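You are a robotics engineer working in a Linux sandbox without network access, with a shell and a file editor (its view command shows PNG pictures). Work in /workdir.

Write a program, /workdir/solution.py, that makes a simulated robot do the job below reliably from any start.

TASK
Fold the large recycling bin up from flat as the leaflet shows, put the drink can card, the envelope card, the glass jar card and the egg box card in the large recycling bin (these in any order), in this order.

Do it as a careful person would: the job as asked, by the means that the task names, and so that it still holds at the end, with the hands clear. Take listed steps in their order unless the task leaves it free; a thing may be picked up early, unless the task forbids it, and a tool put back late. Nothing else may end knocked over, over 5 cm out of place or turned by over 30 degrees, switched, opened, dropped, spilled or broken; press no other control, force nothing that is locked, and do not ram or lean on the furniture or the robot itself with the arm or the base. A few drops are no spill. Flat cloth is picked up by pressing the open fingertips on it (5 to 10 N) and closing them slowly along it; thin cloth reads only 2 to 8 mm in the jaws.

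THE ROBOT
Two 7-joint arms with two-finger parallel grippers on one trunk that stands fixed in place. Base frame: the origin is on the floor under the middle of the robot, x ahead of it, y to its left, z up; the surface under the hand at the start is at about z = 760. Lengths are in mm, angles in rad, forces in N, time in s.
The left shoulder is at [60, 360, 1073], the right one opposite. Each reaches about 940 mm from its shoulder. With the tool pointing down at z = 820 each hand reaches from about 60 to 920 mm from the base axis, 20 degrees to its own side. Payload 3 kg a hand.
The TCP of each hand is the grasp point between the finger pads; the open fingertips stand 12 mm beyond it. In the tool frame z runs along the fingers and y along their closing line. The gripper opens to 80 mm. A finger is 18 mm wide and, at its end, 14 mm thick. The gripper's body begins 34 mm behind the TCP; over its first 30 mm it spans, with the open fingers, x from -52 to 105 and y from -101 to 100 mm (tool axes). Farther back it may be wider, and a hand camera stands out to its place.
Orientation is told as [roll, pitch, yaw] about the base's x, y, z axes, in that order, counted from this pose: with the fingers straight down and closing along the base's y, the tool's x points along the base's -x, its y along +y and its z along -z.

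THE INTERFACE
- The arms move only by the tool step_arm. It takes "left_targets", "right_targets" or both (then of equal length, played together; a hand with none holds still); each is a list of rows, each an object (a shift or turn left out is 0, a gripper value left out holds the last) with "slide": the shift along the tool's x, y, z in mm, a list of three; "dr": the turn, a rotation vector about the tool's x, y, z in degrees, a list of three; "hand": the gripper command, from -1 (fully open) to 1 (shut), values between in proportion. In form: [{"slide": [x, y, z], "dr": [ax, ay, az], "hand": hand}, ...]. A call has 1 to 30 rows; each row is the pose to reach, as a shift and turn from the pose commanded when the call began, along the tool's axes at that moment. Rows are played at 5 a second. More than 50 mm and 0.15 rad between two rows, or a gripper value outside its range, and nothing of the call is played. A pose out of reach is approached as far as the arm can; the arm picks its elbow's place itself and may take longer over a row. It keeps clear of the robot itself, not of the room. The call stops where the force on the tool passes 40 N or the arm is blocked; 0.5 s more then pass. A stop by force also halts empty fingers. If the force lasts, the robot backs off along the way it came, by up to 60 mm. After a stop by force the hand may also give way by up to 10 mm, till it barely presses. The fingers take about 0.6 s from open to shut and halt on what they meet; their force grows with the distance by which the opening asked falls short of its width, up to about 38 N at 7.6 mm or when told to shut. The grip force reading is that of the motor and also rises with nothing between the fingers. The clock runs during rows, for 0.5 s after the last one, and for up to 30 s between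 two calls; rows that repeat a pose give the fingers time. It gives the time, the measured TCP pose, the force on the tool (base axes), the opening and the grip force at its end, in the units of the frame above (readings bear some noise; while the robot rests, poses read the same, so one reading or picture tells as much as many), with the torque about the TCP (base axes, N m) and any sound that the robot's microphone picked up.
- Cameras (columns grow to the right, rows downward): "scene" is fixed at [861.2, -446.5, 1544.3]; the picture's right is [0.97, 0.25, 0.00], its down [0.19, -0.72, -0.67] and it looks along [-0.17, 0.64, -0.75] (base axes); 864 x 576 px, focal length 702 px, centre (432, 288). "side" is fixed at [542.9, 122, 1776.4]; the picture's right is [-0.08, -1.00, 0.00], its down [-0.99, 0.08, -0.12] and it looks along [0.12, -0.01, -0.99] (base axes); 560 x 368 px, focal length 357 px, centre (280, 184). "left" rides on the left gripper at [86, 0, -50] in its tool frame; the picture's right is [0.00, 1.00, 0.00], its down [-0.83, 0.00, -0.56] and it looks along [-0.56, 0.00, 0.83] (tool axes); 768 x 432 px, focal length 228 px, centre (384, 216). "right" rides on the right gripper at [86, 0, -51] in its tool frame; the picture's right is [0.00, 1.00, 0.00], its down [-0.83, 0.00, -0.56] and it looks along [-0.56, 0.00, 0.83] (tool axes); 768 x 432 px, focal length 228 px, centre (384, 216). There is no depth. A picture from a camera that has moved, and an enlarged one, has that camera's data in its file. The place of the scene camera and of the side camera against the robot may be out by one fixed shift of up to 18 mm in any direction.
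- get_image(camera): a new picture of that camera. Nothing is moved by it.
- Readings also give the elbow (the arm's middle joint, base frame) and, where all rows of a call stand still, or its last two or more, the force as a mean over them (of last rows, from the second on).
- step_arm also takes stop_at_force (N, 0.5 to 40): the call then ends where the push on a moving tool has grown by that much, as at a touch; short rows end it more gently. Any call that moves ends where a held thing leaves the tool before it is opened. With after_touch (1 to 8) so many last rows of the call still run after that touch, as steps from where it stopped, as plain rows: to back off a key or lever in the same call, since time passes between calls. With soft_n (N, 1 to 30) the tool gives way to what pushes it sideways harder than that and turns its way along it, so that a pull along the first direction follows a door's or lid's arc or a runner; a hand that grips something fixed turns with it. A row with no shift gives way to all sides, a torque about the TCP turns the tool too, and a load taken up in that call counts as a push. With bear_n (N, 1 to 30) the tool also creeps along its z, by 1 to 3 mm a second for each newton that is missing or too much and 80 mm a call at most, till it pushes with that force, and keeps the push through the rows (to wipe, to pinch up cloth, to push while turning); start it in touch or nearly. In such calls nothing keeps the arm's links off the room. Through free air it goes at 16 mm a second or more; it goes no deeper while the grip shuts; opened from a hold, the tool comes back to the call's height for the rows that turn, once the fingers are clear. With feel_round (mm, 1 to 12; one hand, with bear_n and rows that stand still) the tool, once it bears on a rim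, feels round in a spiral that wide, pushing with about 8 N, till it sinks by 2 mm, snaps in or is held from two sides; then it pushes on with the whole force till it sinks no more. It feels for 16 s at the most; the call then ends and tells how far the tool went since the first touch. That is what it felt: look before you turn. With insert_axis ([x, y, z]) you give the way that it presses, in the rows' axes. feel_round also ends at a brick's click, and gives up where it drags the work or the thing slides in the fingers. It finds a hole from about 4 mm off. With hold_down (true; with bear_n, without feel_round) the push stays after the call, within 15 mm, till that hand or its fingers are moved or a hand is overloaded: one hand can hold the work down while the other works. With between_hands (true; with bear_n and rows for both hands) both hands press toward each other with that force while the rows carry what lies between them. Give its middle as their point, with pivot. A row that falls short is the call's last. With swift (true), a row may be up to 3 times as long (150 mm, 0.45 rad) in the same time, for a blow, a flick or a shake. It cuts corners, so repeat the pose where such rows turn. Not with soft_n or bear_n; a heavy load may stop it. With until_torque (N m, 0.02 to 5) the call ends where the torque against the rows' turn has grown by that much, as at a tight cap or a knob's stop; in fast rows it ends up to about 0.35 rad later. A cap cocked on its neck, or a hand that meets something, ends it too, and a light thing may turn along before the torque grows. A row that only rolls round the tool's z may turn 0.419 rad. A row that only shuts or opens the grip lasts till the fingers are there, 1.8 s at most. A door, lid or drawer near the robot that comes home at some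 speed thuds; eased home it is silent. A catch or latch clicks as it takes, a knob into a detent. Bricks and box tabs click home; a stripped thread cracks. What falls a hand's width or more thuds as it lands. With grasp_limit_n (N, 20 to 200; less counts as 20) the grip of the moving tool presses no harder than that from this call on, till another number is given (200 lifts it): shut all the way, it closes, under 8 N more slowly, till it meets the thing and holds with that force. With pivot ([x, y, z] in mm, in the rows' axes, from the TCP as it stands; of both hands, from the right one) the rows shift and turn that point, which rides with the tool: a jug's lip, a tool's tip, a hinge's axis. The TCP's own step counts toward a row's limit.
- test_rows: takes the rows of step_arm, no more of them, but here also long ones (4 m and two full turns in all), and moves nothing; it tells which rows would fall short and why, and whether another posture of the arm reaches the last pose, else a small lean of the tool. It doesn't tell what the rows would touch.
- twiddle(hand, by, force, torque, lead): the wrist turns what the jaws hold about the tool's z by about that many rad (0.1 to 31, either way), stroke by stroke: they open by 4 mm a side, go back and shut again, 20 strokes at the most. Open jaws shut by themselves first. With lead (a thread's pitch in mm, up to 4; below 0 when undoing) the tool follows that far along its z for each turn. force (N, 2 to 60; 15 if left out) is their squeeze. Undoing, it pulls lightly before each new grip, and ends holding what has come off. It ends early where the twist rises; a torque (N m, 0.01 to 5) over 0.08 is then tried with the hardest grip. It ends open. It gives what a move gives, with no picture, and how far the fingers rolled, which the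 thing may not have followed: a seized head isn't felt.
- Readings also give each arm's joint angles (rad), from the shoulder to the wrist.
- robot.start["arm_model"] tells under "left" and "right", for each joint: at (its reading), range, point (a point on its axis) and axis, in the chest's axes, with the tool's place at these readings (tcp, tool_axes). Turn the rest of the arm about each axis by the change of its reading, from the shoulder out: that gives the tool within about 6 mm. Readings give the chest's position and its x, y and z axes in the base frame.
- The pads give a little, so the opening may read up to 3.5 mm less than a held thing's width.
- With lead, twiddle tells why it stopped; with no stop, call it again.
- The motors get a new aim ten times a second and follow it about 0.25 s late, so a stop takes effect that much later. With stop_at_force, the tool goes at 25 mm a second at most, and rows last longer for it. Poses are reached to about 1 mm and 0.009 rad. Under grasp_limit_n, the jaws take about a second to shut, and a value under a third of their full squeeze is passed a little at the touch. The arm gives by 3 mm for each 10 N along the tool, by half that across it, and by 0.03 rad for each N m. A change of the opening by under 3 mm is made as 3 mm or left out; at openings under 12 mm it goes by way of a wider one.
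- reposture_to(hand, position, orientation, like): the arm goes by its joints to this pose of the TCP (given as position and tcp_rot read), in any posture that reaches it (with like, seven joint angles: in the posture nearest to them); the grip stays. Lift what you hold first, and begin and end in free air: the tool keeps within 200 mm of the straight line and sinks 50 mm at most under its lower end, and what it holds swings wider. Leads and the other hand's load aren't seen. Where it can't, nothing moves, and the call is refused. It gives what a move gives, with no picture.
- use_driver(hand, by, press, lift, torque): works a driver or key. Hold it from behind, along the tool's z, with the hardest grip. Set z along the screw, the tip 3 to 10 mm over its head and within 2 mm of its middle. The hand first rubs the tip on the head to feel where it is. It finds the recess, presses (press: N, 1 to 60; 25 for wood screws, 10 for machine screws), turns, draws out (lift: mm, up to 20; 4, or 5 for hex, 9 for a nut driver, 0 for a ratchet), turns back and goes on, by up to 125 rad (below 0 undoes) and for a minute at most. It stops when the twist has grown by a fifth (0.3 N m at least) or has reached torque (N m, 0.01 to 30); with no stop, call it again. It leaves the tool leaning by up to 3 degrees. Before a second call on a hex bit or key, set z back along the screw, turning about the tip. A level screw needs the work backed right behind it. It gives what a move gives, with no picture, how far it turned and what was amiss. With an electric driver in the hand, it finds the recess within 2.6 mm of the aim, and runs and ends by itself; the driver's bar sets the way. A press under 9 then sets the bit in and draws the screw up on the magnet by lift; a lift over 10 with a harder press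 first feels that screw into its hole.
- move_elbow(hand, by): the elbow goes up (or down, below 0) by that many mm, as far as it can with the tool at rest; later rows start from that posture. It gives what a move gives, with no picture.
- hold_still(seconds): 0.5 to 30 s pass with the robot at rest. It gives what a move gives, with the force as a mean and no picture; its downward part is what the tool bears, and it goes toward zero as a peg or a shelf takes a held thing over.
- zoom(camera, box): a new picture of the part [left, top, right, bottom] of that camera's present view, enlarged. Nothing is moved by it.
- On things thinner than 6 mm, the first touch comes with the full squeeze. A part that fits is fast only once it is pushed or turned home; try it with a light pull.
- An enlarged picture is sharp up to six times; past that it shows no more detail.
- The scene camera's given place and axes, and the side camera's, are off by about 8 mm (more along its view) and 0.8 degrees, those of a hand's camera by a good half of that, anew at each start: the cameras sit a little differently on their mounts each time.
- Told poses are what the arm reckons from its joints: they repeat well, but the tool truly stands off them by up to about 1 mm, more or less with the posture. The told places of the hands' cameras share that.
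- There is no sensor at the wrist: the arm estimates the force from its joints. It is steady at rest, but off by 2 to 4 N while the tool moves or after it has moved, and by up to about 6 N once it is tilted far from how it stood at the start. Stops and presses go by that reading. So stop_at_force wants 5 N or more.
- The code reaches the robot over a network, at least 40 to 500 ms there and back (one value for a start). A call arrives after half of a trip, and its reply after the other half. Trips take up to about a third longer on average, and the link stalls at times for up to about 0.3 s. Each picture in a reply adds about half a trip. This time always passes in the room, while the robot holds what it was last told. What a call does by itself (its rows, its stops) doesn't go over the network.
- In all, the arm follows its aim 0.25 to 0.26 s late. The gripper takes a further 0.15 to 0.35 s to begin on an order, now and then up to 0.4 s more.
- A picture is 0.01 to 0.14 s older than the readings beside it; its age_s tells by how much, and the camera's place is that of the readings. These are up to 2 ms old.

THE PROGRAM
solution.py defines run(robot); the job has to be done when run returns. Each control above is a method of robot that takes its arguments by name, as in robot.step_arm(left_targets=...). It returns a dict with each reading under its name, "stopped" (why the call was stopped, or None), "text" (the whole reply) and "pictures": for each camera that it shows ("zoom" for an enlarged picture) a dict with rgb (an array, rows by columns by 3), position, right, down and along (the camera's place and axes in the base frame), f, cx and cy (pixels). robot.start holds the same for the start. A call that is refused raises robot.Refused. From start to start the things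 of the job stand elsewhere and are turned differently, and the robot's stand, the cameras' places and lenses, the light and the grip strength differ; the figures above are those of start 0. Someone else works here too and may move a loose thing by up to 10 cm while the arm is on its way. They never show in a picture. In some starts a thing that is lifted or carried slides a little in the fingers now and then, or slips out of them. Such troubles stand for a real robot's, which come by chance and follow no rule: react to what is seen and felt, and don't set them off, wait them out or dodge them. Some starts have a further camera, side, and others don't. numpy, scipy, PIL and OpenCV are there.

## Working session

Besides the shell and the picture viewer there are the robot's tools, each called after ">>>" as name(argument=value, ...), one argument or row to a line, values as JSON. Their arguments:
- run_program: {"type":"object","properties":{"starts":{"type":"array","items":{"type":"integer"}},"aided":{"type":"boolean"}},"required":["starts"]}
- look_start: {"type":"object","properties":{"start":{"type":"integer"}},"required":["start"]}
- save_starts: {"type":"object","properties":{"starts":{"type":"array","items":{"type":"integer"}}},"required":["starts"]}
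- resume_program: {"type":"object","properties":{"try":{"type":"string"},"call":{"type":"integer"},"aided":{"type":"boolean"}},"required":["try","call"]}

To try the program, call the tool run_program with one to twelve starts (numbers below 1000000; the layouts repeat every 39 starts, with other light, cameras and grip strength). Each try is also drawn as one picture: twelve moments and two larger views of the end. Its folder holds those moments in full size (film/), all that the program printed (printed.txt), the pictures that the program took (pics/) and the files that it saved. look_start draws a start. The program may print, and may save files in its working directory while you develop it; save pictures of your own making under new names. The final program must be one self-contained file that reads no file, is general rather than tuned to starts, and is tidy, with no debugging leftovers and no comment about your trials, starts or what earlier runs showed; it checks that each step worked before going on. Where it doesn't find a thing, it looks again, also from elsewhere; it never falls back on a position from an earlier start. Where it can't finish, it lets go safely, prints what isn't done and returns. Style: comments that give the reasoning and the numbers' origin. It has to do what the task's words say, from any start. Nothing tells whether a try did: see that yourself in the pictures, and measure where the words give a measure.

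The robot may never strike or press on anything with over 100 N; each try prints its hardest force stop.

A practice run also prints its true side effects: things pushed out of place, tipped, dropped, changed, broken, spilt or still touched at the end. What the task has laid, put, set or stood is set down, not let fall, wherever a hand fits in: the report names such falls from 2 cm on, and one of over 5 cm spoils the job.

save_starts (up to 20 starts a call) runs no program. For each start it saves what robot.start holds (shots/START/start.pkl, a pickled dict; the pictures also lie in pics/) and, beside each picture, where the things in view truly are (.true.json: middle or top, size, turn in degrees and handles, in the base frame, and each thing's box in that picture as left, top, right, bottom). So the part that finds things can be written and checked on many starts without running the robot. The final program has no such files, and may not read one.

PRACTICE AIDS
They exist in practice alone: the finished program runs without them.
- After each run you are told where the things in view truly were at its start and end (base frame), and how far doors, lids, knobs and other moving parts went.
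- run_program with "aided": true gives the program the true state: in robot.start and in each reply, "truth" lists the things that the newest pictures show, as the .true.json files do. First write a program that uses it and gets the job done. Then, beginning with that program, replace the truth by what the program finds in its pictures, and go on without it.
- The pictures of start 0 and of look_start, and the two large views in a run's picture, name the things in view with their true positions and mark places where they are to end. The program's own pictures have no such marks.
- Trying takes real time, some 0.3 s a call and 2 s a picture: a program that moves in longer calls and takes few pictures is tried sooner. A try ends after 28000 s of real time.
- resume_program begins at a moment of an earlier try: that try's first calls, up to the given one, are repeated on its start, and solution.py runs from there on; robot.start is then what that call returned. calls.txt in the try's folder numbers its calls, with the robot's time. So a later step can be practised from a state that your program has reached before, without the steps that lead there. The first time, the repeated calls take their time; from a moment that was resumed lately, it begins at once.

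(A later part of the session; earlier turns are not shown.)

```bash
cd /workdir; cat src/a_base.py src/b_vision.py
```

```text
"""Fold the large recycling bin up from its flat blank, then put the four named cards in it.

Lengths are in mm, angles in degrees, forces in N. The bin's frame has u along the floor (the
end at +u is the one being folded), v across it (+v faces the robot) and z up from the table.
"""
import functools
import math

import cv2
import numpy as np
from scipy.optimize import least_squares
from scipy.spatial.transform import Rotation

TABLE = 760.0
UP = np.array([0.0, 0.0, 1.0])
AHEAD = np.array([1.0, 0.0, 0.0])
LEFT = np.array([0.0, 1.0, 0.0])

# The gripper, from the robot's description.
TIP = 12.0                      # the fingertips stand this far beyond the TCP
FINGER = 14.0                   # a finger's thickness at its end
OPEN = 80.0

# The blank, measured in rectified pictures: distances of its creases and edges from the middle.
SHEET = 2.0
WALL_HINGE, WALL_EDGE = 51.0, 107.4                             # long walls, along v
EAR_HINGE = 73.4                                                # their ears, along u
END_HINGE, TOP_HINGE, INNER_HINGE, END_EDGE = 75.8, 132.7, 137.5, 192.8   # end flaps, along u


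class Trouble(Exception):
    """A step has failed for good."""


class Halted(Trouble):
    """A move has ended early: by a force, at the arm's reach, or as its load slipped out."""


def attempts(count, failure):
    """Loop so many times; a loop that isn't left by then has failed."""
    yield from range(count)
    raise Trouble(failure)


# ---------------------------------------------------------------------------------- geometry

def cos(angle):
    return math.cos(math.radians(angle))


def sin(angle):
    return math.sin(math.radians(angle))


def ramp(x, start, end):
    """0 up to start, 1 from end on, linear in between."""
    return min(1.0, max(0.0, (x - start) / (end - start)))


def steps(start, end, most):
    """Even steps of at most `most` that leave start and arrive at end."""
    return np.linspace(start, end, max(1, math.ceil(abs(end - start) / most)) + 1)[1:]


def wrap(angle, period=360.0):
    return (angle + period / 2) % period - period / 2


def turned(axis, angle):
    """The matrix of a turn about an axis."""
    axis = np.asarray(axis, float)
    return Rotation.from_rotvec(axis / np.linalg.norm(axis) * math.radians(angle)).as_matrix()


def pointing_down(camera_side, lean_toward=None, lean=0.0):
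    """Tool axes: fingers down, the camera on the given side, the hand's top leaning if asked."""
    axes = np.column_stack([camera_side, np.cross(-UP, camera_side), -UP])
    return turned(np.cross(UP, lean_toward), lean) @ axes if lean else axes


class Frame:
    """A place on the table with its axes u and v."""

    def __init__(self, x, y, yaw):
        self.origin = np.array([x, y, TABLE])
        self.axes = turned(UP, yaw)
        self.u, self.v = self.axes[:, 0], self.axes[:, 1]

    def at(self, u, v, z=0.0):
        return self.origin + self.axes @ np.array([u, v, z], float)

    def grid(self, us, vs, zs):
        """All points with these coordinates; one of the three is a single number."""
        return self.origin + np.squeeze(np.stack(np.meshgrid(us, vs, zs, indexing="ij"), -1)) @ self.axes.T

    def local(self, point):
        return (point - self.origin) @ self.axes


# ------------------------------------------------------------------------------------ vision
# Colours are told by ratios, which shade and exposure leave alone. Red/green and blue/green are
# about 0.55 and 0.68 on the bin, 0.66 and 1.38 on the table, 1.25 and 0.68 on the wooden holder;
# the cameras' colour casts move them by up to 0.1.

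def is_green(rgb):
    red, green, blue = np.moveaxis(rgb, -1, 0)
    return (red < 0.8 * green) & (blue < 0.92 * green) & (green > 12)


def is_blue(rgb):
    red, green, blue = np.moveaxis(rgb, -1, 0)
    return (red < 0.88 * green) & (blue > 1.15 * green) & (blue > 40)


def is_wood(rgb):
    red, green, blue = np.moveaxis(rgb, -1, 0)
    return (red > 0.98 * green) & (red < 1.6 * green) & (blue < 0.9 * red) & (red > 20)


class View:
    """A picture with its camera. `mount` is that camera's own error: a shift, then a turn."""

    def __init__(self, picture, mount):
        self.rgb = cv2.GaussianBlur(np.asarray(picture["rgb"], np.float32), (0, 0), 0.6)
        self.position = np.array(picture["position"], float)
        self.axes = np.array([picture["right"], picture["down"], picture["along"]], float)
        self.focal = picture["f"]
        self.centre = np.array([picture["cx"], picture["cy"]]) - 0.5
        self.mount = mount

    def project(self, points):
        local = (points - self.position) @ self.axes.T - self.mount[:3]
        local = local @ Rotation.from_rotvec(self.mount[3:], degrees=True).as_matrix()
        return self.centre + self.focal * local[..., :2] / np.maximum(local[..., 2:], 10.0)

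    def cast(self, points):
        """Where the camera's rays through these points meet the table."""
        rays = points - self.position
        return self.position + rays * (TABLE - self.position[2]) / rays[..., 2:]

    def sample(self, pixels, image=None):
        """The picture (or an image of its size) at a 2-d array of pixels; zero outside it."""
        pixels = pixels.astype(np.float32)
        image = self.rgb if image is None else image
        return cv2.remap(image, pixels[..., 0], pixels[..., 1], cv2.INTER_LINEAR)


def table_grid(xs, ys, height=0.0):
    """Points over the table, with x down the rows and y along them."""
    return np.stack(np.broadcast_arrays(xs[:, None], ys[None, :], TABLE + height), -1)


class Thing:
    """A thing of convex plates and one colour, followed by its outline in the pictures.

    `state` holds its place (x, y, yaw) and the angles of its hinges, if it has any.
    """
    name = thickness = colour = None

    def __init__(self):
        self.state = {"x": 0.0, "y": 0.0, "yaw": 0.0}

    @property
    def place(self):
        return np.array([self.state[key] for key in ("x", "y", "yaw")])

    @property
    def frame(self):
        return Frame(*self.place)

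    def loose_hinges(self):
        """The hinges that give a little at every touch, and so are measured every time."""
        return []

    def plates(self):
        """For each plate, its corners on the lower and on the upper face, as (2, corners, 3)."""
        raise NotImplementedError

    def slab(self, outline):
        return np.array([[(u, v, z) for u, v in outline] for z in (0.0, self.thickness)])

    def silhouette(self, view):
        mask = np.zeros(view.rgb.shape[:2], np.float32)
        for plate in self.plates().values():
            corners = np.round(view.project(plate.reshape(-1, 3)) * 16).astype(np.int32)
            cv2.fillConvexPoly(mask, cv2.convexHull(corners), 1.0, shift=4)
        return mask

    def outline(self, view):
        """Points, 3 mm apart, of the plates' edges that lie on the silhouette in this view.

        Gives their weights over all plates' corners (so that they move with the state), their
        outward normals in the picture and their plates' names.
        """
        plates = self.plates()
        total = sum(plate.size // 3 for plate in plates.values())
        weights, normals, names, first = [], [], [], 0
        for name, plate in plates.items():
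            count, pixels = plate.shape[1], view.project(plate)
            for i in range(count):
                j = (i + 1) % count
                along = (pixels[:, j] - pixels[:, i]).sum(0)
                normal = np.array([along[1], -along[0]]) / (np.linalg.norm(along) + 1e-9)
                if normal @ (pixels[:, [i, j]].mean((0, 1)) - pixels.mean((0, 1))) < 0:
                    normal = -normal
                face = first + count * np.argmax(pixels[:, [i, j]].sum(1) @ normal)
                length = np.linalg.norm(plate[0, j] - plate[0, i])
                for share in np.arange(2.5, length - 2.0, 3.0) / length:
                    weights.append(np.zeros(total))
                    weights[-1][[face + i, face + j]] = 1 - share, share
                    normals.append(normal)
                    names.append(name)
            first += 2 * count
        weights, normals = np.array(weights), np.array(normals)
        pixels = view.project(weights @ self.corners())
        beyond = pixels[:, None] + normals[:, None] * np.array([2.0, 4.0])[:, None]
        keep = view.sample(beyond, self.silhouette(view)).max(1) < 0.5
        keep &= ((pixels > 4) & (pixels < np.array(view.rgb.shape[1::-1]) - 5)).all(1)
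        return weights[keep], normals[keep], np.array(names)[keep]

    def corners(self):
        return np.vstack([plate.reshape(-1, 3) for plate in self.plates().values()])

    def edge_offsets(self, view, pixels, normals, reach):
        """How far along each normal the thing's colour ends (pixels); nan where it doesn't."""
        offsets = np.arange(-reach - 2.5, reach + 2.6, 0.5)
        strips = view.sample(pixels[:, None] + normals[:, None] * offsets[:, None])
        own = self.colour(strips)
        tint = strips[own].sum(0) + 1
        tint /= np.linalg.norm(tint)
        change = strips[:, 6:-2] - strips[:, 2:-6]      # mere shading of its own colour counts for little
        contrast = np.linalg.norm(change - 0.75 * (change @ tint)[..., None] * tint, axis=-1)
        score = contrast * (own[:, :-8] & ~own[:, 8:]) / (1 + (offsets[4:-4] / reach) ** 2)
        best = np.clip(score.argmax(1), 1, score.shape[1] - 2)
        before, peak, after = (contrast[np.arange(len(best)), best + k] for k in (-1, 0, 1))
        vertex = np.clip((after - before) / np.maximum(2 * (2 * peak - before - after), 1e-3), -1, 1)
        return np.where(score.max(1) > 4, offsets[4:-4][best] + 0.5 * vertex, np.nan)

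    def agreement(self, view, plate=""):
        """The share of the outline (of the plates named so) that the picture bears out."""
        weights, normals, names = self.outline(view)
        mine = np.char.startswith(names, plate) if len(names) else []
        if np.sum(mine) < 6:
            return 0.0
        pixels = view.project(weights[mine] @ self.corners())
        return float(np.mean(np.abs(self.edge_offsets(view, pixels, normals[mine], 3)) < 1.6))

    def fit(self, views, hinges=(), mounts=(), reaches=(12, 6, 3, 2)):
        """Move the thing, the named hinges and the given mounts till the outlines agree."""
        keys = ["x", "y", "yaw", *hinges]
        start = np.concatenate([[self.state[key] for key in keys], *mounts])
        # Weak pulls keep what the pictures don't show in place; mounts are off by 4 mm and 0.5 deg.
        rest = np.concatenate([start[:len(keys)], np.zeros(6 * len(mounts))])
        spread = np.array([10.0] * len(keys) + ([4.0] * 3 + [0.5] * 3) * len(mounts))

        def take(values):
            self.state.update(zip(keys, map(float, values)))
            for i, mount in enumerate(mounts):
                mount[:] = values[len(keys) + 6 * i:][:6]

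        def misfit(values):
            take(values)
            corners = self.corners()
            misses = [((view.project(weights @ corners) - found) * normals).sum(1)
                      for view, weights, normals, found in edges]
            # Far misses are other things' edges, so they count for little more than near ones.
            return np.concatenate([(values - rest) / spread] + [reach / 4 * np.arctan(4 * miss / reach) for miss in misses])

        for reach in reaches:
            edges = []
            for view in views:
                weights, normals, _ = self.outline(view)
                if len(weights):
                    pixels = view.project(weights @ self.corners())
                    offsets = self.edge_offsets(view, pixels, normals, reach)
                    ok = ~np.isnan(offsets)
                    edges.append((view, weights[ok], normals[ok], (pixels + normals * offsets[:, None])[ok]))
            start = least_squares(misfit, start, x_scale=spread, max_nfev=12).x
            take(start)
        return min(self.agreement(view) for view in views)

    def search(self, view, xs, ys, yaws):
        """Put the thing where its colour best fills its shape and ends at the rim (score 0 to 1).

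        The picture and the shape are both cast on the table along the camera's rays.
        """
        cell, half = xs[1] - xs[0], 70
        shown = self.colour(view.sample(view.project(table_grid(xs, ys)))).astype(np.float32)
        best, middle = -1.0, self.frame.origin
        for yaw in yaws:
            self.state["yaw"] = yaw
            inside = np.zeros((2 * half + 1,) * 2, np.uint8)
            for plate in self.plates().values():
                cells = (view.cast(plate.reshape(-1, 3)) - middle)[:, 1::-1] / cell + half
                cv2.fillConvexPoly(inside, cv2.convexHull(np.round(cells).astype(np.int32)), 1)
            rim = cv2.dilate(inside, np.ones((9, 9), np.uint8)) - inside
            kernel = (inside / inside.sum() - rim / rim.sum()).astype(np.float32)
            score = cv2.filter2D(shown, -1, kernel, borderType=cv2.BORDER_CONSTANT)
            row, column = np.unravel_index(score.argmax(), score.shape)
            if score[row, column] > best:
                best = float(score[row, column])
                place = dict(x=float(xs[row]), y=float(ys[column]), yaw=float(yaw))
        self.state.update(place)
        return best

    def scan(self, view, hinge, angles):
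        """Set a hinge to the angle at which the thing covers most of its colour and least else."""
        gain = 2 * self.colour(view.rgb).astype(np.float32) - 1

        def score(angle):
            self.state[hinge] = angle
            return float((self.silhouette(view) * gain).sum())

        self.state[hinge] = float(max(angles, key=score))


def sign_name(*signs):
    return "".join("+" if sign > 0 else "-" for sign in signs)


class Bin(Thing):
    """The blank. Hinges are named by their signs along u and v: 'wall+', 'ear+-', 'inner-'."""
    name, thickness, colour = "bin", SHEET, staticmethod(is_green)
    FLOOR = [(END_HINGE, WALL_HINGE), (-END_HINGE, WALL_HINGE), (-END_HINGE, -WALL_HINGE), (END_HINGE, -WALL_HINGE)]
    WALL = [(EAR_HINGE, WALL_HINGE), (EAR_HINGE, WALL_EDGE), (-EAR_HINGE, WALL_EDGE), (-EAR_HINGE, WALL_HINGE)]
    EAR = [(EAR_HINGE, 52.5), (117.0, 52.5), (120.0, 56.0), (120.0, 89.7), (95.5, 104.5), (EAR_HINGE, 105.5)]
    END = {"outer": (END_HINGE, 51.5, TOP_HINGE, 51.5),     # from u, half width, to u, half width
           "top": (TOP_HINGE, 48.4, INNER_HINGE, 48.4),
           "inner": (INNER_HINGE, 48.4, END_EDGE, 45.3)}

    def __init__(self):
        super().__init__()
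        for s in "+-":
            self.state.update({part + s: 0.0 for part in ("wall", "ear+", "ear-", *self.END)})

    def swap_ends(self):
        """Describe the same bin with its frame turned half round."""
        self.state = {key.translate(str.maketrans("+-", "-+")): value for key, value in self.state.items()}
        self.state["yaw"] += 180

    def loose_hinges(self):
        return [name for name, angle in self.state.items()
                if name.startswith("wall") and angle > 45 or name.startswith("outer") and 5 < angle < 60]

    def plates(self):
        def fold(points, name, axis, through):
            through = np.array([*through, SHEET / 2])
            return (points - through) @ turned(axis, self.state[name]).T + through

        plates = {"floor": self.slab(self.FLOOR)}
        for s in (1, -1):
            wall = "wall" + sign_name(s)
            plates[wall] = fold(self.slab(self.WALL) * (1, s, 1), wall, (s, 0, 0), (0, s * WALL_HINGE))
            for e in (1, -1):
                ear = "ear" + sign_name(e, s)
                points = fold(self.slab(self.EAR) * (e, s, 1), ear, (0, -e, 0), (e * EAR_HINGE, 0))
                plates[ear] = fold(points, wall, (s, 0, 0), (0, s * WALL_HINGE))
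            chain = []
            for part, (u0, half0, u1, half1) in self.END.items():
                chain.insert(0, (part + sign_name(s), (0, -s, 0), (s * u0, 0)))
                points = self.slab([(u0, half0), (u1, half1), (u1, -half1), (u0, -half0)]) * (s, 1, 1)
                for hinge in chain:
                    points = fold(points, *hinge)
                plates[part + sign_name(s)] = points
        frame = self.frame
        return {name: frame.origin + points @ frame.axes.T for name, points in plates.items()}


class Holder(Thing):
    """The wooden block in which the cards stand."""
    name, thickness, colour = "card holder", 18.0, staticmethod(is_wood)

    def plates(self):
        frame = self.frame
        return {"block": frame.origin + self.slab([(95, 50), (-95, 50), (-95, -50), (95, -50)]) @ frame.axes.T}
```

```bash
cd /workdir; cat src/c_hand.py src/d_place.py
```

```text
# ------------------------------------------------------------------------------------- hands

REACH = 710.0       # from shoulder to wrist; at 719 the arm is straight and its elbow may flip


class Hand:
    """One arm, moved by poses in the base frame: (position, tool axes, opening or None)."""

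    def __init__(self, robot, name, readings):
        self.robot, self.name = robot, name
        self.readings = readings        # the newest of all readings, shared by both hands
        self.outward = LEFT if name == "left" else -LEFT
        self.shoulder = 60 * AHEAD + 360 * self.outward + 1073 * UP
        self.mount = np.zeros(6)
        self.clicked = False

    @property
    def position(self):
        return np.array(self.readings[self.name + "_position"], float)

    @property
    def axes(self):
        turn = Rotation.from_euler("xyz", self.readings[self.name + "_tcp_rot"])
        return turn.as_matrix() @ pointing_down(-AHEAD)

    @property
    def width(self):
        return self.readings[self.name + "_width"]

    def note(self, reply):
        self.readings.update(reply)
        self.clicked |= "click" in str(reply.get("heard", ""))
        return reply

    def view(self):
        return View(self.robot.get_image(camera=self.name)["pictures"][self.name], self.mount)

    def close_up(self, view, points):
        """An enlarged view of these points; `view` is the hand's present one."""
        pixels, size = view.project(points), np.array(view.rgb.shape[1::-1])
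        low, high = pixels.min(0), pixels.max(0)
        half = size * max((high - low) / size) / 2
        box = np.clip([(low + high) / 2 - half, (low + high) / 2 + half], 0, size).round().astype(int)
        return View(self.robot.zoom(camera=self.name, box=box.ravel().tolist())["pictures"]["zoom"], self.mount)

    def wait(self, seconds):
        self.note(self.robot.hold_still(seconds=seconds))

    def excess(self, position, axes, opening=None):
        """By how much a pose is out of reach. The wrist is 207 behind the TCP, 88 off its axis."""
        arm = position - 207 * axes[:, 2] - self.shoulder
        along = arm @ axes[:, 2]
        return math.hypot(math.sqrt(arm @ arm - along ** 2) - 88, along) - REACH

    def row(self, position, axes, opening):
        inward = (self.shoulder - position) * (1, 1, 0)
        position = position + inward / np.linalg.norm(inward) * max(0.0, self.excess(position, axes))
        turn = Rotation.from_matrix(self.axes.T @ axes).as_rotvec(degrees=True)
        row = {"slide": ((position - self.position) @ self.axes).tolist(), "dr": turn.tolist()}
        if opening is not None:
            row["hand"] = float(np.clip(1 - 2 * opening / OPEN, -1, 1))
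        return row

    def play(self, poses, holding=False, **options):
        """Go through poses, five a second."""
        poses = list(poses)
        while poses:
            poses[:1] = self.line(poses[:1], mm=48, degrees=8.5)     # the most that a row may do
            rows = [self.row(*pose) for pose in poses[:30]]
            stop = self.note(self.robot.step_arm(**{self.name + "_targets": rows}, **options))["stopped"]
            if stop and "held thing left" in stop and not holding:
                # Card that folds away under the fingers sets this off as well, so go on.
                poses = poses[max(1, int(stop.split()[3]) - 1):]
            elif stop:
                raise Halted(f"the {self.name} hand was {stop}")
            elif "bear_n" not in options and np.linalg.norm(self.position - poses[len(rows) - 1][0]) > 10:
                raise Halted(f"the {self.name} hand fell short")
            else:
                poses = poses[30:]

    def lean_and_yaw(self, axes):
        """The tool's lean (a level rotation vector) and its yaw, unwrapped to the wrist's range."""
        axis = np.cross(-UP, axes[:, 2])
        lean = axis * math.atan2(np.linalg.norm(axis), -axes[2, 2]) / (np.linalg.norm(axis) + 1e-12)
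        x, y, _ = -Rotation.from_rotvec(-lean).apply(axes[:, 0])
        middle = -62 * self.outward[1]
        return np.append(np.degrees(lean), middle + wrap(math.degrees(math.atan2(y, x)) - middle))

    def line(self, poses, mm=40.0, degrees=7.5):
        """Poses along straight lines from where the hand is through the given ones."""
        position, angles, path = self.position, self.lean_and_yaw(self.axes), []
        for goal, axes, opening in poses:
            shift, turn = goal - position, self.lean_and_yaw(axes) - angles
            for share in steps(0, 1, 1 / max(1, np.linalg.norm(shift) / mm, np.linalg.norm(turn) / degrees)):
                now = angles + turn * share
                lean = Rotation.from_rotvec(now[:3], degrees=True).as_matrix()
                path.append((position + shift * share, lean @ turned(UP, now[3]) @ pointing_down(-AHEAD), opening))
            position, angles = goal, angles + turn
        return path

    def go(self, *poses, mm=40.0, **options):
        self.play(self.line(poses, mm), **options)

    def approach(self, *poses, **options):
        """Go as far as the hand can; tell whether it arrived."""
        try:
            self.go(*poses, **options)
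        except Halted:
            return False
        return True

    def shifted(self, shift, opening=None):
        return self.position + shift, self.axes, opening

    def pinch(self, position, axes):
        """Shut the fingers at this pose and tell how wide they stay."""
        self.play([(position, axes, 0)] * 4)
        return self.width

    def touch_down(self, depth):
        """Sink slowly till the fingertips meet something; tell whether they did."""
        return not self.approach(self.shifted(-UP * depth), mm=1.5, stop_at_force=6)

    def let_go(self):
        """Open, and draw back along the fingers till they are clear of the bin."""
        self.approach(*[self.shifted(0, max(self.width, 36))] * 3)
        self.approach(self.shifted(-90 * self.axes[:, 2]))


def backs_off(step):
    """If the hand is halted in this step it lets go, and the step gives None."""
    @functools.wraps(step)
    def guarded(hand, *arguments):
        try:
            return step(hand, *arguments)
        except Halted:
            hand.let_go()
            return None
    return guarded


def by_edge(point, axes, side, opening=0.0):
    """The pose that puts the fingertips' outer edge on the given side at this point."""
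    across = math.copysign(opening / 2 + FINGER, axes[:, 1] @ side)
    return point - axes @ (0, across, TIP), axes, opening


# ----------------------------------------------------------------------------------- finding

SEARCH_X, SEARCH_Y = np.arange(250.0, 1050.0, 4.0), np.arange(-650.0, 750.0, 4.0)


def park(hand):
    """Out of the other arm's way, high over the room between the robot and the table."""
    hand.approach(hand.shifted(UP * max(0.0, TABLE + 140 - hand.position[2])),
                  (370 * AHEAD + 520 * hand.outward + 1040 * UP, pointing_down(-AHEAD), None))


def find(thing, hand):
    """Find a flat thing from high above, from further places if need be."""
    for ahead, aside in ((480, 300), (480, 170), (630, 300), (630, 170), (480, 450)):
        hand.approach((ahead * AHEAD + aside * hand.outward + 1040 * UP, pointing_down(-AHEAD), 0))
        view = hand.view()
        thing.state.update(x=ahead + 150.0, y=(aside - 120) * hand.outward[1])
        if thing.search(view, SEARCH_X, SEARCH_Y, range(0, 180, 4)) > 0.55:
            thing.fit([view])
            return
    raise Trouble(f"I can't see the {thing.name}")


def calibrate(thing, hand):
    """View a thing from three sides: that tells its place and how the camera sits on the hand.

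    The hand also steps aside between them, or a twisted camera would look like a twisted thing.
    """
    for _ in attempts(3, f"my views of the {thing.name} don't agree"):
        views = []
        for yaw, aside in ((0, -50), (-80, 50), (-160, -50)):
            side = turned(UP, yaw * hand.outward[1]) @ -AHEAD
            position = thing.frame.at(0, 0, 210) + 30 * (side - AHEAD) + aside * hand.outward
            hand.approach((position, pointing_down(side), 0))
            views.append(hand.view())
        thing.fit(views[:1], mounts=[hand.mount], reaches=(16, 8, 4))
        if thing.fit(views, mounts=[hand.mount], reaches=(16, 8, 4, 2)) > 0.55:
            return views
        hand.mount[:] = 0       # it was moved between the views
        find(thing, hand)


def bare_strip(views, y):
    """The x of the table's near edge and of the game board's: the steps to and from its blue."""
    xs, ys = np.arange(200.0, 1050.0), np.arange(y - 300, y + 300, 4.0)
    colours = [view.sample(view.project(table_grid(xs, ys))) for view in views]
    bare = np.mean([is_blue(rgb) | is_green(rgb) for rgb in colours], axis=(0, 2))
    step = np.correlate(bare, np.repeat([-1.0, 1.0], 12), "valid") / 12
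    edge = step[:550].argmax()
    if step[edge] < 0.25:
        raise Trouble("I can't see the table's edge")
    return xs[edge + 12], xs[edge + 12 + 250 + step[edge + 250:].argmin()]


def locate(thing, hand, pose, scans=None):
    """Measure a thing from pose(frame), with the hinges in scans ({name: angles to try}).

    If it isn't where it should be, it is searched for, and then measured from its new place.
    """
    def match(view):
        thing.fit([view], reaches=(24, 12, 6))
        for hinge, angles in (scans or {}).items():
            thing.scan(view, hinge, angles)
        return thing.fit([view], sorted({*thing.loose_hinges(), *(scans or {})})) > 0.55

    height = 0
    for _ in attempts(5, f"I have lost sight of the {thing.name}"):
        position, axes, opening = pose(thing.frame)
        hand.approach((position + UP * height, axes, opening))
        view, before, (x, y, yaw) = hand.view(), dict(thing.state), thing.place
        if not match(view):
            thing.state.update(before)
            near = np.arange(-400.0, 400.0, 4.0)
            thing.search(view, x + near, y + near, yaw + np.arange(-90, 91, 5))
            if not match(view):
                thing.state.update(before)
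                height += 40
                continue
        if np.linalg.norm(thing.place - (x, y, yaw)) < 20:
            return view
        height = 0


# ---------------------------------------------------------------------- laying the blank out

def from_above(frame):
    return frame.at(0, 0, 200) - 20 * AHEAD, pointing_down(LEFT), 0


@backs_off
def slide_fingertip(hand, points):
    """Set the shut fingers' tip down at the first point and slide it lightly through the others."""
    axes = pointing_down(LEFT, -AHEAD, 15)      # leaning, it reaches further and has one known low edge
    poses = [by_edge(point, axes, -AHEAD) for point in points]
    start = poses[0][0]
    hand.go((start + UP * 70, axes, 0), (start + UP * 9, axes, 0))
    if hand.touch_down(14):
        level = UP * (hand.position[2] - start[2])
        hand.go(*[(position + level, axes, 0) for position, _, _ in poses[1:]], mm=8,
                bear_n=5, insert_axis=(-UP @ axes).tolist())
    hand.go(hand.shifted(UP * 60, 0))


def drag(hand, blank, stroke, board):
    """Drag the blank by its floor. The fingertip slips forward on it, so it starts behind the middle."""
    start = blank.frame.origin - stroke / 6
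    start[0] = min(start[0], board - 90)
    slide_fingertip(hand, [start, start + stroke])


def swing_points(frame, turn):
    """Where to push on the far flap's side for this turn, which way, and the point it turns about."""
    side = math.copysign(1, frame.v @ AHEAD)
    end = -math.copysign(1, turn) * side
    reach = 47.5 + 9 * abs(frame.v @ LEFT)      # the flap's half width and the finger's
    return frame.at(150 * end, side * reach), -side * frame.v, frame.at(-78 * end, 0)


def swing(hand, blank, turn):
    """Turn the blank by pushing the side of its far flap toward the robot."""
    touch, way, pivot = swing_points(blank.frame, turn)
    slide_fingertip(hand, [touch - 8 * way, touch]
                    + [pivot + turned(UP, angle) @ (touch - pivot) for angle in steps(0, turn, 1.8)])


def clearance(thing, holder, shift):
    """How near a thing comes to the holder on this shift."""
    corners = [plate[0] for plate in thing.plates().values()]
    rim = np.vstack([c + (np.roll(c, 1, 0) - c) * share for c in corners for share in np.arange(0, 1, 0.1)])
    return min((np.abs(holder.frame.local(rim + shift * share)[:, :2]) - (95, 50)).max(1).min()
               for share in np.linspace(0, 1, 12))


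def work_place(job):
    """The nearest place (x, y, yaw) for folding, and whether the bin stands near enough to it.

    Near the table's edge both arms reach it best. To the right, the hand that holds the flap
    down (245 from the middle) has to clear the holder.
    """
    least = max(job.holder.corners()[:, 1].max() + 245, 170)
    most = max(least + 24, 250)
    x, y, yaw = job.bin.place
    return (np.array([job.edge + 82, np.clip(y, least + 12, most - 12), 90]),
            abs(x - job.edge - 82) < 14 and least < y < most and abs(yaw - 90) < 7)


def lay_out(job):
    """Bring the flat blank lengthwise in front of the robot, by drags and swings."""
    hand, blank, holder = job.left, job.bin, job.holder
    gain = 1.1      # stroke per shift: the fingertip grips the blank little better than the table does
    for _ in attempts(16, "the blank won't go where I can fold it"):
        blank.state["yaw"] %= 180
        frame, (goal, ready) = blank.frame, work_place(job)
        if ready:
            return
        turn, shift = 90 - blank.state["yaw"], Frame(*goal).origin - frame.origin
        if abs(turn) >= 7:
            # Start the swing where it will end at the work place, with the finger off the board.
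            touch, _, pivot = swing_points(frame, turn)
            shift = shift - (turned(UP, turn) - np.eye(3)) @ (frame.origin - pivot)
            spare = min(job.board - 45 - touch[0], 850 - touch[0])
            shift[0] = min(shift[0], spare - 12)
            shift[1] = max(shift[1], holder.corners()[:, 1].max() + 235 - frame.origin[1])
            ready = spare > 0 and -25 < shift[0] < 40 and -90 < shift[1] < 15
        if ready:
            swing(hand, blank, float(np.clip(turn, -50, 50)))
        else:
            # Off the board first, so as not to sweep its loose cards aside, unless the holder bars that.
            on_board = blank.corners()[:, 0].max() > job.board
            routes = [shift * AHEAD] * int(on_board and shift[0] < -30) + [shift, LEFT * max(shift[1], 30)]
            room = min(clearance(blank, holder, 0 * UP), 15) - 2
            shift = next((route for route in routes if clearance(blank, holder, route) > room), routes[-1])
            shift = shift * min(1.0, 150 / np.linalg.norm(shift))
            drag(hand, blank, gain * shift, job.board)
        hand.approach(from_above(Frame(*(hand.position[:2] + frame.origin[:2]) / 2, 0)))
        view = hand.view()
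        if blank.search(view, SEARCH_X, SEARCH_Y, range(0, 180, 4)) < 0.6 or blank.fit([view]) < 0.5:
            find(blank, hand)
        if not ready:
            followed = (blank.frame.origin - frame.origin) @ shift / (shift @ shift)
            gain = float(np.clip(gain / max(followed, 0.1), 1.0, 1.6))
```

```bash
cd /workdir; cat src/e_fold.py
```

```text
# ----------------------------------------------------------------------------------- folding
# The creases spring back by some 70 degrees, so every panel is bent well past its place. The right
# hand keeps the bin from sliding, the left one folds and, between its steps, measures the bin.

END_WALL = 73.4     # the middle of a finished end wall, along u


def over_end(frame):
    return frame.at(110, 0, 150), pointing_down(frame.u), OPEN


def stand_back(job):
    """Take the left hand out of the right one's way."""
    job.left.go((job.bin.frame.at(230, 0, 150), pointing_down(job.bin.frame.u), OPEN))


def measure(job, scans=None):
    locate(job.bin, job.left, over_end, scans)


@backs_off
def slide_bin(hand, box, goal, grip, tipped=None):
    """Slide the bin to a place (x, y, yaw) by a grip, holding it in the pose `tipped` on the way."""
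    start, frame = box.place, box.frame

    def at(share, pose):
        now = Frame(*(start + (goal - start) * share))
        return now.at(*frame.local(pose[0])), now.axes @ frame.axes.T @ pose[1], 0

    shares = steps(0, 1, 1 / max(1, np.linalg.norm((goal - start)[:2]) / 20, abs(goal[2] - start[2]) / 7.5))
    try:
        hand.play([at(share, tipped or grip) for share in (0, 0, *shares)] + [at(1, grip)] * 2, holding=True)
    finally:        # the bin has come as far as the hand has
        turn = hand.lean_and_yaw(hand.axes)[3] - hand.lean_and_yaw(grip[1])[3]
        x, y, _ = hand.position + turned(UP, turn) @ (frame.origin - grip[0])
        box.state.update(x=x, y=y, yaw=start[2] + turn)


@backs_off
def hold_flap_down(hand, frame):
    """Press the idle end flap on the table with two wide-set fingertips, so it can't turn."""
    for lean in range(3, 16):       # as upright as the reach allows, for the camera to clear the cards
        axes = pointing_down(-frame.u, -frame.u, lean)
        position = frame.at(-152, 0, SHEET) - TIP * axes[:, 2]
        if hand.excess(position, axes) < -2:
            break
    hand.go((position + UP * 110, axes, 76), (position + UP * 7, axes, 76))
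    hand.touch_down(12)
    hand.play([(hand.position, axes, 76)] * 6, bear_n=25, hold_down=True, insert_axis=(-UP @ axes).tolist())


@backs_off
def raise_wall(hand, frame, side):
    """Push on a long wall's edge, carry it up by friction, and hold it bent over till it sets."""
    outward, hinge = frame.v * side, frame.at(-5, WALL_HINGE * side, SHEET / 2)
    axes = pointing_down(frame.u, -outward, 2)

    def finger(out, up):
        return by_edge(hinge + outward * out + UP * up, axes, -outward)

    def at(angle):      # the wall is 56 long: 53 presses on its edge, 44 to 48 lie on its face
        if angle <= 90:
            return finger((53 - ramp(angle, 0, 45)) * cos(angle), low + 52 * sin(angle) - 8 * ramp(angle, 50, 80))
        radius = 44 + 4 * ramp(angle, 90, 140)
        return finger(radius * cos(angle) + sin(angle), radius * sin(angle) - cos(angle))

    hand.go(finger(64, 90), finger(64, 3))
    hand.touch_down(9)      # beyond the table's edge it touches nothing and ends below the wall
    low = hand.position[2] - finger(64, 0)[0][2] + 0.2
    hand.play(hand.line([at(0)], mm=3) + [at(angle) for angle in (0, 2, 4, 7, 10, 14, 18, *steps(18, 160, 8))])
    hand.wait(8)
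    hand.play([at(angle) for angle in steps(160, 80, 15)] + [finger(25, 45), finger(25, 90)])


@backs_off
def crease_ear(hand, frame, side):
    """Bend an ear to and fro between nearly shut fingers, which puts no load on its wall."""
    outward, hinge = frame.v * side, frame.at(EAR_HINGE, 53 * side, 22 + TIP)

    def at(angle, opening, shift=0):
        return (hinge + 35 * (frame.u * cos(angle) - outward * sin(angle)) + shift,
                turned(UP, -side * angle) @ pointing_down(-side * frame.u), opening)

    hand.go(at(0, 40, UP * 60 + outward * 5), at(0, 40, outward * 5))
    hand.play([at(0, 5)] * 3)
    hand.play([at(angle, 5) for angle in steps(0, 135, 8.4)])
    hand.play([at(angle, 5) for angle in steps(135, 80, 8.4)] + [at(80, 25, UP * up) for up in (0, 0, 30, 60)])


def wall_grip(box):
    """A grip on the near wall that leans away from the working end and clears the other."""
    frame = box.frame
    return frame.at(-50 if box.state["outer-"] > 45 else -60, 52, 45), pointing_down(-frame.u, -frame.u, 25)


def grip_near_wall(job):
    """Take the measured bin by its near wall, bring it to the work place and measure it there."""
    hand = job.right
    for _ in attempts(3, "I can't get hold of the bin's wall"):
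        position, axes = wall_grip(job.bin)
        if np.linalg.norm(hand.position - position) > 12:
            hand.go(hand.shifted(UP * max(0.0, TABLE + 105 - hand.position[2]), 40), (position + UP * 60, axes, 40))
        if hand.approach((position, axes, 40), mm=15) and hand.pinch(position, axes) > 0.7:     # the wall reads 1.5
            goal, near = work_place(job)
            if not near:
                slide_bin(hand, job.bin, goal, (position, axes))
            measure(job)
            if np.linalg.norm(hand.position - wall_grip(job.bin)[0]) < 8:
                return
        hand.let_go()
        measure(job)


@backs_off
def fold_ear(hand, frame, side):
    """Sweep an ear inward with one finger and pinch it flat on its wall; tell whether it was there."""
    axes, opening = pointing_down(frame.u), 32

    def at(angle, up=0):    # the inner finger's corner runs along the ear's outer face, 15 over the floor
        radius = 38 if angle <= 90 else 24 + 8 * ramp(angle, 90, 140)
        u = EAR_HINGE + radius * cos(angle) + sin(angle) + 9
        v = WALL_HINGE - radius * sin(angle) + cos(angle) + FINGER * (angle <= 90) + opening / 2
        return frame.at(u, side * v, 15 + TIP + up), axes, opening

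    hand.go(at(-20, 55), at(-20))
    hand.play([at(angle) for angle in (*steps(-20, 40, 8), *steps(40, 150, 10))])
    pinch = frame.at(EAR_HINGE - 24, side * 50, 15 + TIP)
    doubled = hand.pinch(pinch, axes) > 3       # ear and wall read 4 to 6, the wall alone 1.5
    hand.play([(pinch, axes, opening)] * 3 + [at(angle) for angle in (140, 120, 100, 85, 75)]
              + [at(75, 30), at(75, 60)])
    return doubled


@backs_off
def tip_up(hand, box):
    """Tip the bin 45 degrees over the end flap's crease, so that the flap then stands off the table.

    The bin is drawn back meanwhile: the flap trails, and the arm stays within its reach.
    """
    frame, grip, axes = box.frame, hand.position, hand.axes
    crease = frame.at(END_HINGE, 0, SHEET / 2)

    def at(angle):
        turn = turned(frame.v, angle)
        return (crease + turn @ (grip - crease) + UP * 2 * ramp(angle, 0, 10) - frame.u * draw * max(0, angle - 5),
                turn @ axes, 0)

    for draw in np.arange(4.0, 6.1, 0.5):
        if hand.excess(*at(45)) < 0:
            break
    hand.play([at(angle) for angle in (*steps(0, 45, 5), *steps(45, 0, 5), 0)], holding=True)
    hand.play([hand.shifted(0, 30)] * 4)        # let it settle, in case it slid in the fingers


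@backs_off
def fold_end(hand, frame):
    """Raise the end flap, roll it over the ears and press its tab home; tell whether it clicked."""
    axes, length = pointing_down(frame.v), END_EDGE - END_HINGE

    def finger(out, up, v=0.0):
        return by_edge(frame.at(END_HINGE + out, v, SHEET / 2 + up), axes, -frame.u, OPEN)

    def raising(angle):     # under the flap's tip, beside its tab at first
        return finger(length * cos(angle) + sin(angle), max(5, length * sin(angle) - 30 + 14 * ramp(angle, 15, 75)),
                      25 - 25 * ramp(angle, 45, 90))

    def rolling(angle):     # round the top crease, 58 over the floor
        return finger(45 * cos(angle) + sin(angle) - 2.4 * ramp(angle, 90, 135), 58 + 45 * sin(angle) - cos(angle))

    def astride(inner, outer, up):      # the fingers' inner faces along u, and their tips' height
        return frame.at((inner + outer) / 2, 0, up + TIP), axes, outer - inner

    def squeezing(opening, up):
        return astride(END_WALL - opening / 2, END_WALL + opening / 2, up)

    hand.go(finger(length + 9, 90, 25), finger(length + 9, 5, 25))
    hand.play([raising(angle) for angle in steps(5, 50, 5)])
    hand.play([raising(angle) for angle in steps(50, 90, 6)] + [rolling(angle) for angle in steps(90, 180, 8)])
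    hand.play([astride(42, 122, 54)] + [astride(42, outer, 49) for outer in (122, 108, 94, 84, 79)])
    hand.play([astride(inner, 79, up) for inner, up in ((43, 44), (43, 39), (43, 34), (46, 28), (50, 22))])
    hand.clicked = False
    hand.play([astride(inner, 78, 20) for inner in (54, 58, 62, 66)])
    hand.play([squeezing(12, up) for up in (17, 14, 12, 10)] + [squeezing(0, 10)] * 3)
    hand.play([squeezing(12, 10)] * 3)      # eased, the inner wall slips down and its tab drops in
    return hand.clicked


def move_by_end(job, end, goal):
    """Pinch a finished end wall and slide the bin to a place, its other end tipped off the table."""
    hand, box = job.left, job.bin
    for _ in attempts(4, "I can't move the bin by its end wall"):
        frame = box.frame
        position, axes = frame.at(END_WALL * end, 0, 30), pointing_down(frame.v * end)
        hand.go((position + UP * 75, axes, 30))
        if hand.approach((position, axes, 30), mm=15) and hand.pinch(position, axes) > 3:       # three layers read 6
            heel, tip = frame.at(77 * end, 0), turned(frame.v, 3 * end)
            slide_bin(hand, box, goal, (position, axes), (heel + tip @ (position - heel) + UP, tip @ axes))
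        hand.let_go()
        measure(job)
        if np.linalg.norm(box.place - goal) < 12:
            return


def raise_walls(job):
    """Stand both long walls up, and loosen the far ear while its wall still has no other support."""
    left, right, box = job.left, job.right, job.bin
    for _ in attempts(3, "I can't hold the blank down"):
        lay_out(job)
        calibrate(box, left)
        stand_back(job)
        hold_flap_down(right, box.frame)
        measure(job); job.log("held")
        if np.linalg.norm(box.frame.local(right.position)[:2] - (-153, 0)) < 10:
            break
        right.let_go()       # the blank was moved while the hand was on its way
        park(right)
    for side in (1, -1):
        wall = "wall" + sign_name(side)
        box.state.update({"ear" + sign_name(end, side): -13.0 for end in (1, -1)})      # they splay as it bends
        for _ in attempts(3, "a long wall won't stay up"):
            raise_wall(left, box.frame, side)
            measure(job, {wall: range(0, 131, 10)}); job.log(wall)
            if box.state[wall] > 80:
                break
    crease_ear(left, box.frame, -1)
    box.state["ear+-"] = 65.0
    right.let_go()
    measure(job); job.log("fork")


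def close_end(job):
    """Fold the ears and the flap of the end at +u, and see that it stays shut."""
    left, right, box = job.left, job.right, job.bin
    grip_near_wall(job); job.log("gripped")
    for side in (-1, 1):
        ear = "ear+" + sign_name(side)
        for _ in attempts(3, "an ear won't fold in"):
            doubled = fold_ear(left, box.frame, side)
            box.state[ear] = 90.0 if doubled else box.state[ear]
            measure(job); job.log("ear %s" % doubled)
            if doubled:
                break
    for _ in attempts(5, "an end of the bin won't lock"):
        if box.state["outer+"] < 11:        # the finger needs 20 mm under the flap's tip
            stand_back(job)
            tip_up(right, box)
            box.state["outer+"] = 16.0
            measure(job, {"outer+": range(0, 41, 5)}); job.log("tipped")
            grip_near_wall(job); job.log("gripped")
            continue
        clicked = fold_end(left, box.frame); job.log("end %s" % clicked)
        left.let_go()
        box.state.update({"outer+": 90.0, "top+": 94.0, "inner+": 85.0})
        measure(job); job.log("shut")
        if clicked:
            right.let_go()
            right.go(right.shifted(-150 * box.frame.u))
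            return


def fold_bin(job):
    raise_walls(job)
    close_end(job)
    job.bin.swap_ends()
    move_by_end(job, -1, work_place(job)[0]); job.log("turned")
    close_end(job)
```

```bash
cd /workdir; cat src/f_cards.py src/z_main.py; cat dev/dbg.py dev/hook.py
```

```text
# ------------------------------------------------------------------------------------- cards
# The cards are 30 x 30 x 3 and stand 11 to 41 over the table in the holder's slots. A card's border
# tells its kind of waste: the four that are named are the recyclable ones, bordered lime green.

SLOTS = [(u, 28.0) for u in (69.0, 23.0, -23.0, -69.0)] + [(u, -28.0) for u in (46.0, 0.0, -46.0)]
SPOTS = [(10.0, -18.0), (-10.0, -18.0), (10.0, 18.0), (-10.0, 18.0)]    # where the fingers fit in the bin
CARRY = 102.0       # the TCP's height at which a card's lower edge clears the bin's rim by 12


def facing_cards(frame):
    """The camera 130 in front of the holder, turned toward it as far as the wrist allows."""
    yaw = np.clip(77 + wrap(math.degrees(math.atan2(-frame.v[1], -frame.v[0])) - 77), -60, 215)
    side = turned(UP, yaw) @ -AHEAD
    return frame.at(0, 130, 130) - 86 * side, pointing_down(side), OPEN


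def green_slots(job):
    """The slots whose cards show a green border on the side that the holder's frame calls front."""
    view = locate(job.holder, job.right, facing_cards)
    frame = job.holder.frame
    view = job.right.close_up(view, frame.grid((-95, 95), (-40, 40), (15, 45)).reshape(-1, 3))
    wood = np.median(view.sample(view.project(frame.grid(np.arange(-80, 80), np.arange(38, 45), 18))), (0, 1))
    slots = []
    for u, v in SLOTS:
        face = view.sample(view.project(frame.grid(u + np.arange(-19, 19, 0.5), v + 1.5, np.arange(18, 44, 0.5))))
        # Against the wood, lime has 0.65 of its red and 0.65 of its blue; yellow has 0.9 of its red.
        red, green, blue = np.moveaxis(face / wood, -1, 0)
        share = np.mean((red < 0.74 * green) & (blue < 1.0 * green)); say("share %.2f" % share, end=" ")
        if share > 0.07:
            slots.append((u, v))
    return slots


def wanted_slots(job):
    """Look at the holder from either side in turn till the four green cards show."""
    for attempt in attempts(6, "I can't make out the four cards"):
        if attempt % 2 == 0:
            calibrate(job.holder, job.right)
        slots = green_slots(job)
        if len(slots) == len(SPOTS):
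            return slots
        job.holder.state["yaw"] += 180


def across(frame):
    """Tool axes for closing along a frame's v, with the camera on the side that the wrist likes."""
    return pointing_down(frame.u if frame.u @ LEFT < 0 else -frame.u)


def take_from_slot(job, slot):
    """Pinch a standing card's upper 12 mm by its faces and lift it out; tell whether it came."""
    hand, holder = job.right, job.holder
    locate(holder, hand, lambda frame: (frame.at(0, 0, 130) + 10 * across(frame)[:, 0], across(frame), OPEN))
    position, axes = holder.frame.at(*slot, 29 + TIP), across(holder.frame)
    hand.go((position + UP * 40, axes, 26), (position + UP * 20, axes, 26))
    if hand.approach((position, axes, 26), mm=4, stop_at_force=8) and not 1.5 < hand.pinch(position, axes) < 4.5:
        hand.play([(position, axes, 26)] * 3)
    hand.go(hand.shifted(UP * 12), mm=6)
    hand.go((holder.frame.at(*slot, CARRY), axes, None))
    return 1.5 < hand.width < 4.5


def over_bin(frame):
    """Over the bin, with the camera inside its walls, so that it sees the whole floor."""
    return frame.at(0, 46, CARRY + 20), pointing_down(-frame.v), None


def lay_in_bin(job, spot):
    """Stand the held card on the bin's floor and tip it over outward; tell whether it got there."""
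    hand = job.right
    locate(job.bin, hand, over_bin)
    frame = job.bin.frame
    axes, outward = pointing_down(-frame.v), frame.u * np.sign(spot[0])
    hand.go((frame.at(*spot, CARRY), axes, None))
    if hand.width < 1.5:
        return False
    hand.go((frame.at(*spot, 36 + TIP), axes, None))
    hand.touch_down(19)     # deeper, the gripper's body would meet the rim
    hand.play([hand.shifted(UP, 26)] * 3 + [hand.shifted(UP + outward * way, 26) for way in (8, 12, 16, 16)])
    hand.go(hand.shifted(UP * 70))
    return True


def cards_in_bin(job):
    """How many cards' worth of the bin's floor is covered."""
    view = locate(job.bin, job.right, over_bin)
    floor = view.sample(view.project(job.bin.frame.grid(np.arange(-66, 67), np.arange(-46, 47), 4)))
    return np.sum(~is_green(floor)) / 28 ** 2


def bring_bin(job):
    """If need be, slide the bin toward the holder till the right hand reaches into it."""
    box = job.bin

    def beyond_reach(place):
        return job.right.excess(Frame(*place).at(26, -18, 32), pointing_down(AHEAD)) > -8

    if beyond_reach(box.place):
        goal = np.array([job.edge + 70, box.place[1], 90])
        while beyond_reach(goal) and clearance(box, job.holder, Frame(*goal).origin - box.frame.origin) > 30:
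            goal[1] -= 4
        move_by_end(job, 1, goal)


def fill_bin(job):
    park(job.right)
    bring_bin(job); job.log("brought")
    park(job.left)
    for slot, spot in zip(wanted_slots(job), SPOTS):
        held = take_from_slot(job, slot); job.log("taken %s" % held, 0)
        laid = held and lay_in_bin(job, spot)
        count = cards_in_bin(job); job.log("laid %s %.2f" % (laid, count), 2)


# -------------------------------------------------------------------------------- the whole job

class Job:
    """The hands, the things and what is known of the table."""

    def __init__(self, robot):
        readings = dict(robot.start)
        self.left, self.right = Hand(robot, "left", readings), Hand(robot, "right", readings)
        self.bin, self.holder = Bin(), Holder()
        self.edge = self.board = None       # the x of the table's and of the game board's near edge


def survey(job):
    find(job.holder, job.right)
    find(job.bin, job.left)
    views = calibrate(job.bin, job.left)
    job.edge, job.board = bare_strip(views[1:], job.bin.state["y"]); job.log("survey %.0f %.0f" % (job.edge, job.board))


def run(robot):
    job = Job(robot)
    try:
        survey(job)
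        fold_bin(job)
        fill_bin(job)
    except (Trouble, robot.Refused) as trouble:
        print("Not done:", trouble)
    for hand in (job.right, job.left):
        park(hand)
# ---- dev only
import json
np.set_printoptions(precision=1,suppress=True,linewidth=200)
TRUTH={}
def say(*a,**k): print(*a,file=globals().get('LOG'),flush=True,**k)
class Spy:
    def __init__(s,robot):
        s._r=robot; s.start=robot.start; s.Refused=robot.Refused; s.last=robot.start; s._note(robot.start)
    def _note(s,r):
        if 'clock' in r and 'left_position' in r: s.last=r
        if r.get('truth'):
            TRUTH.clear()
            for t in r['truth']: TRUTH[t['name'].replace('large recycling bin ','')+('_goal' if 'top' in t else '')]=t
        if r.get('heard'): say('  [heard %s t=%.0f]'%(r['heard'],r['clock']))
        if r.get('stopped') and 'as much as was asked' not in r['stopped']: say('  [STOP t=%.0f %s]'%(r['clock'],r['stopped'][:80]))
        for l in r['text'].split('\n'):
            if 'short' in l or 'reach' in l: say('  [t=%.0f %s]'%(r.get('clock',0),l[:200]))
        return r
    def __getattr__(s,k):
        f=getattr(s._r,k)
        return lambda **a: s._note(f(**a))
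    def show(s,tag=''):
        r=s.last; print(tag,'t=%.1f'%r['clock'],*['%s p=%s F=%s w=%.1f'%(h[0],np.array(r[h+'_position']),np.array(r[h+'_force']),r[h+'_width']) for h in('left','right')])
def true_bin():
    b=TRUTH.get('large recycling bin',{})
    return 'true %s %s %s '%(b.get('centre'),b.get('yaw'),b.get('tilt'))+' '.join('%s=%.0f'%(''.join(w[0] for w in k.split()),v['now']) for k,v in sorted(TRUTH.items()) if abs(v.get('now',0))>1.5)
def seen(b): return ' '.join('%s=%.1f'%kv for kv in b.state.items() if abs(kv[1])>1e-6)
# ---- dev only
_run=run; _Job=Job; AG=[0]; LOG=open('log.txt','w')
_f0=Thing.fit
def _fit(*a,**k):
    AG[0]=_f0(*a,**k); return AG[0]
Thing.fit=_fit
def cards(): return ' '.join('%s%s'%(k[:5],[round(x) for x in v['centre']]+[v.get('tilt')]) for k,v in TRUTH.items() if k.split()[0] in('drink','envelope','glass','egg','tea','sweet','glue') and k.endswith('card'))
class Job(_Job):
    def log(s,tag,k=1):
        r=SPY[0].last
        print(tag,'t=%.0f'%r['clock'],*['%s %s F=%s w=%.1f'%(h[0],np.array(r[h+'_position']),np.array(r[h+'_force']),r[h+'_width']) for h in('left','right')],file=LOG)
        if k==1: print('     ',seen(s.bin),'agree %.2f'%AG[0],'\n     ',true_bin(),file=LOG)
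        if k==2: print('     ',s.bin.place,cards(),file=LOG)
        LOG.flush()
def _wrap(nm):
    f=globals()[nm]
    def w(hand,blank,x,*a):
        print('t=%.0f'%SPY[0].last['clock'],seen(blank),'->',nm,x,file=LOG); f(hand,blank,x,*a)
    globals()[nm]=w
_wrap('drag'); _wrap('swing')
SPY=[]
def run(robot):
    SPY.append(Spy(robot)); _run(SPY[0])
```

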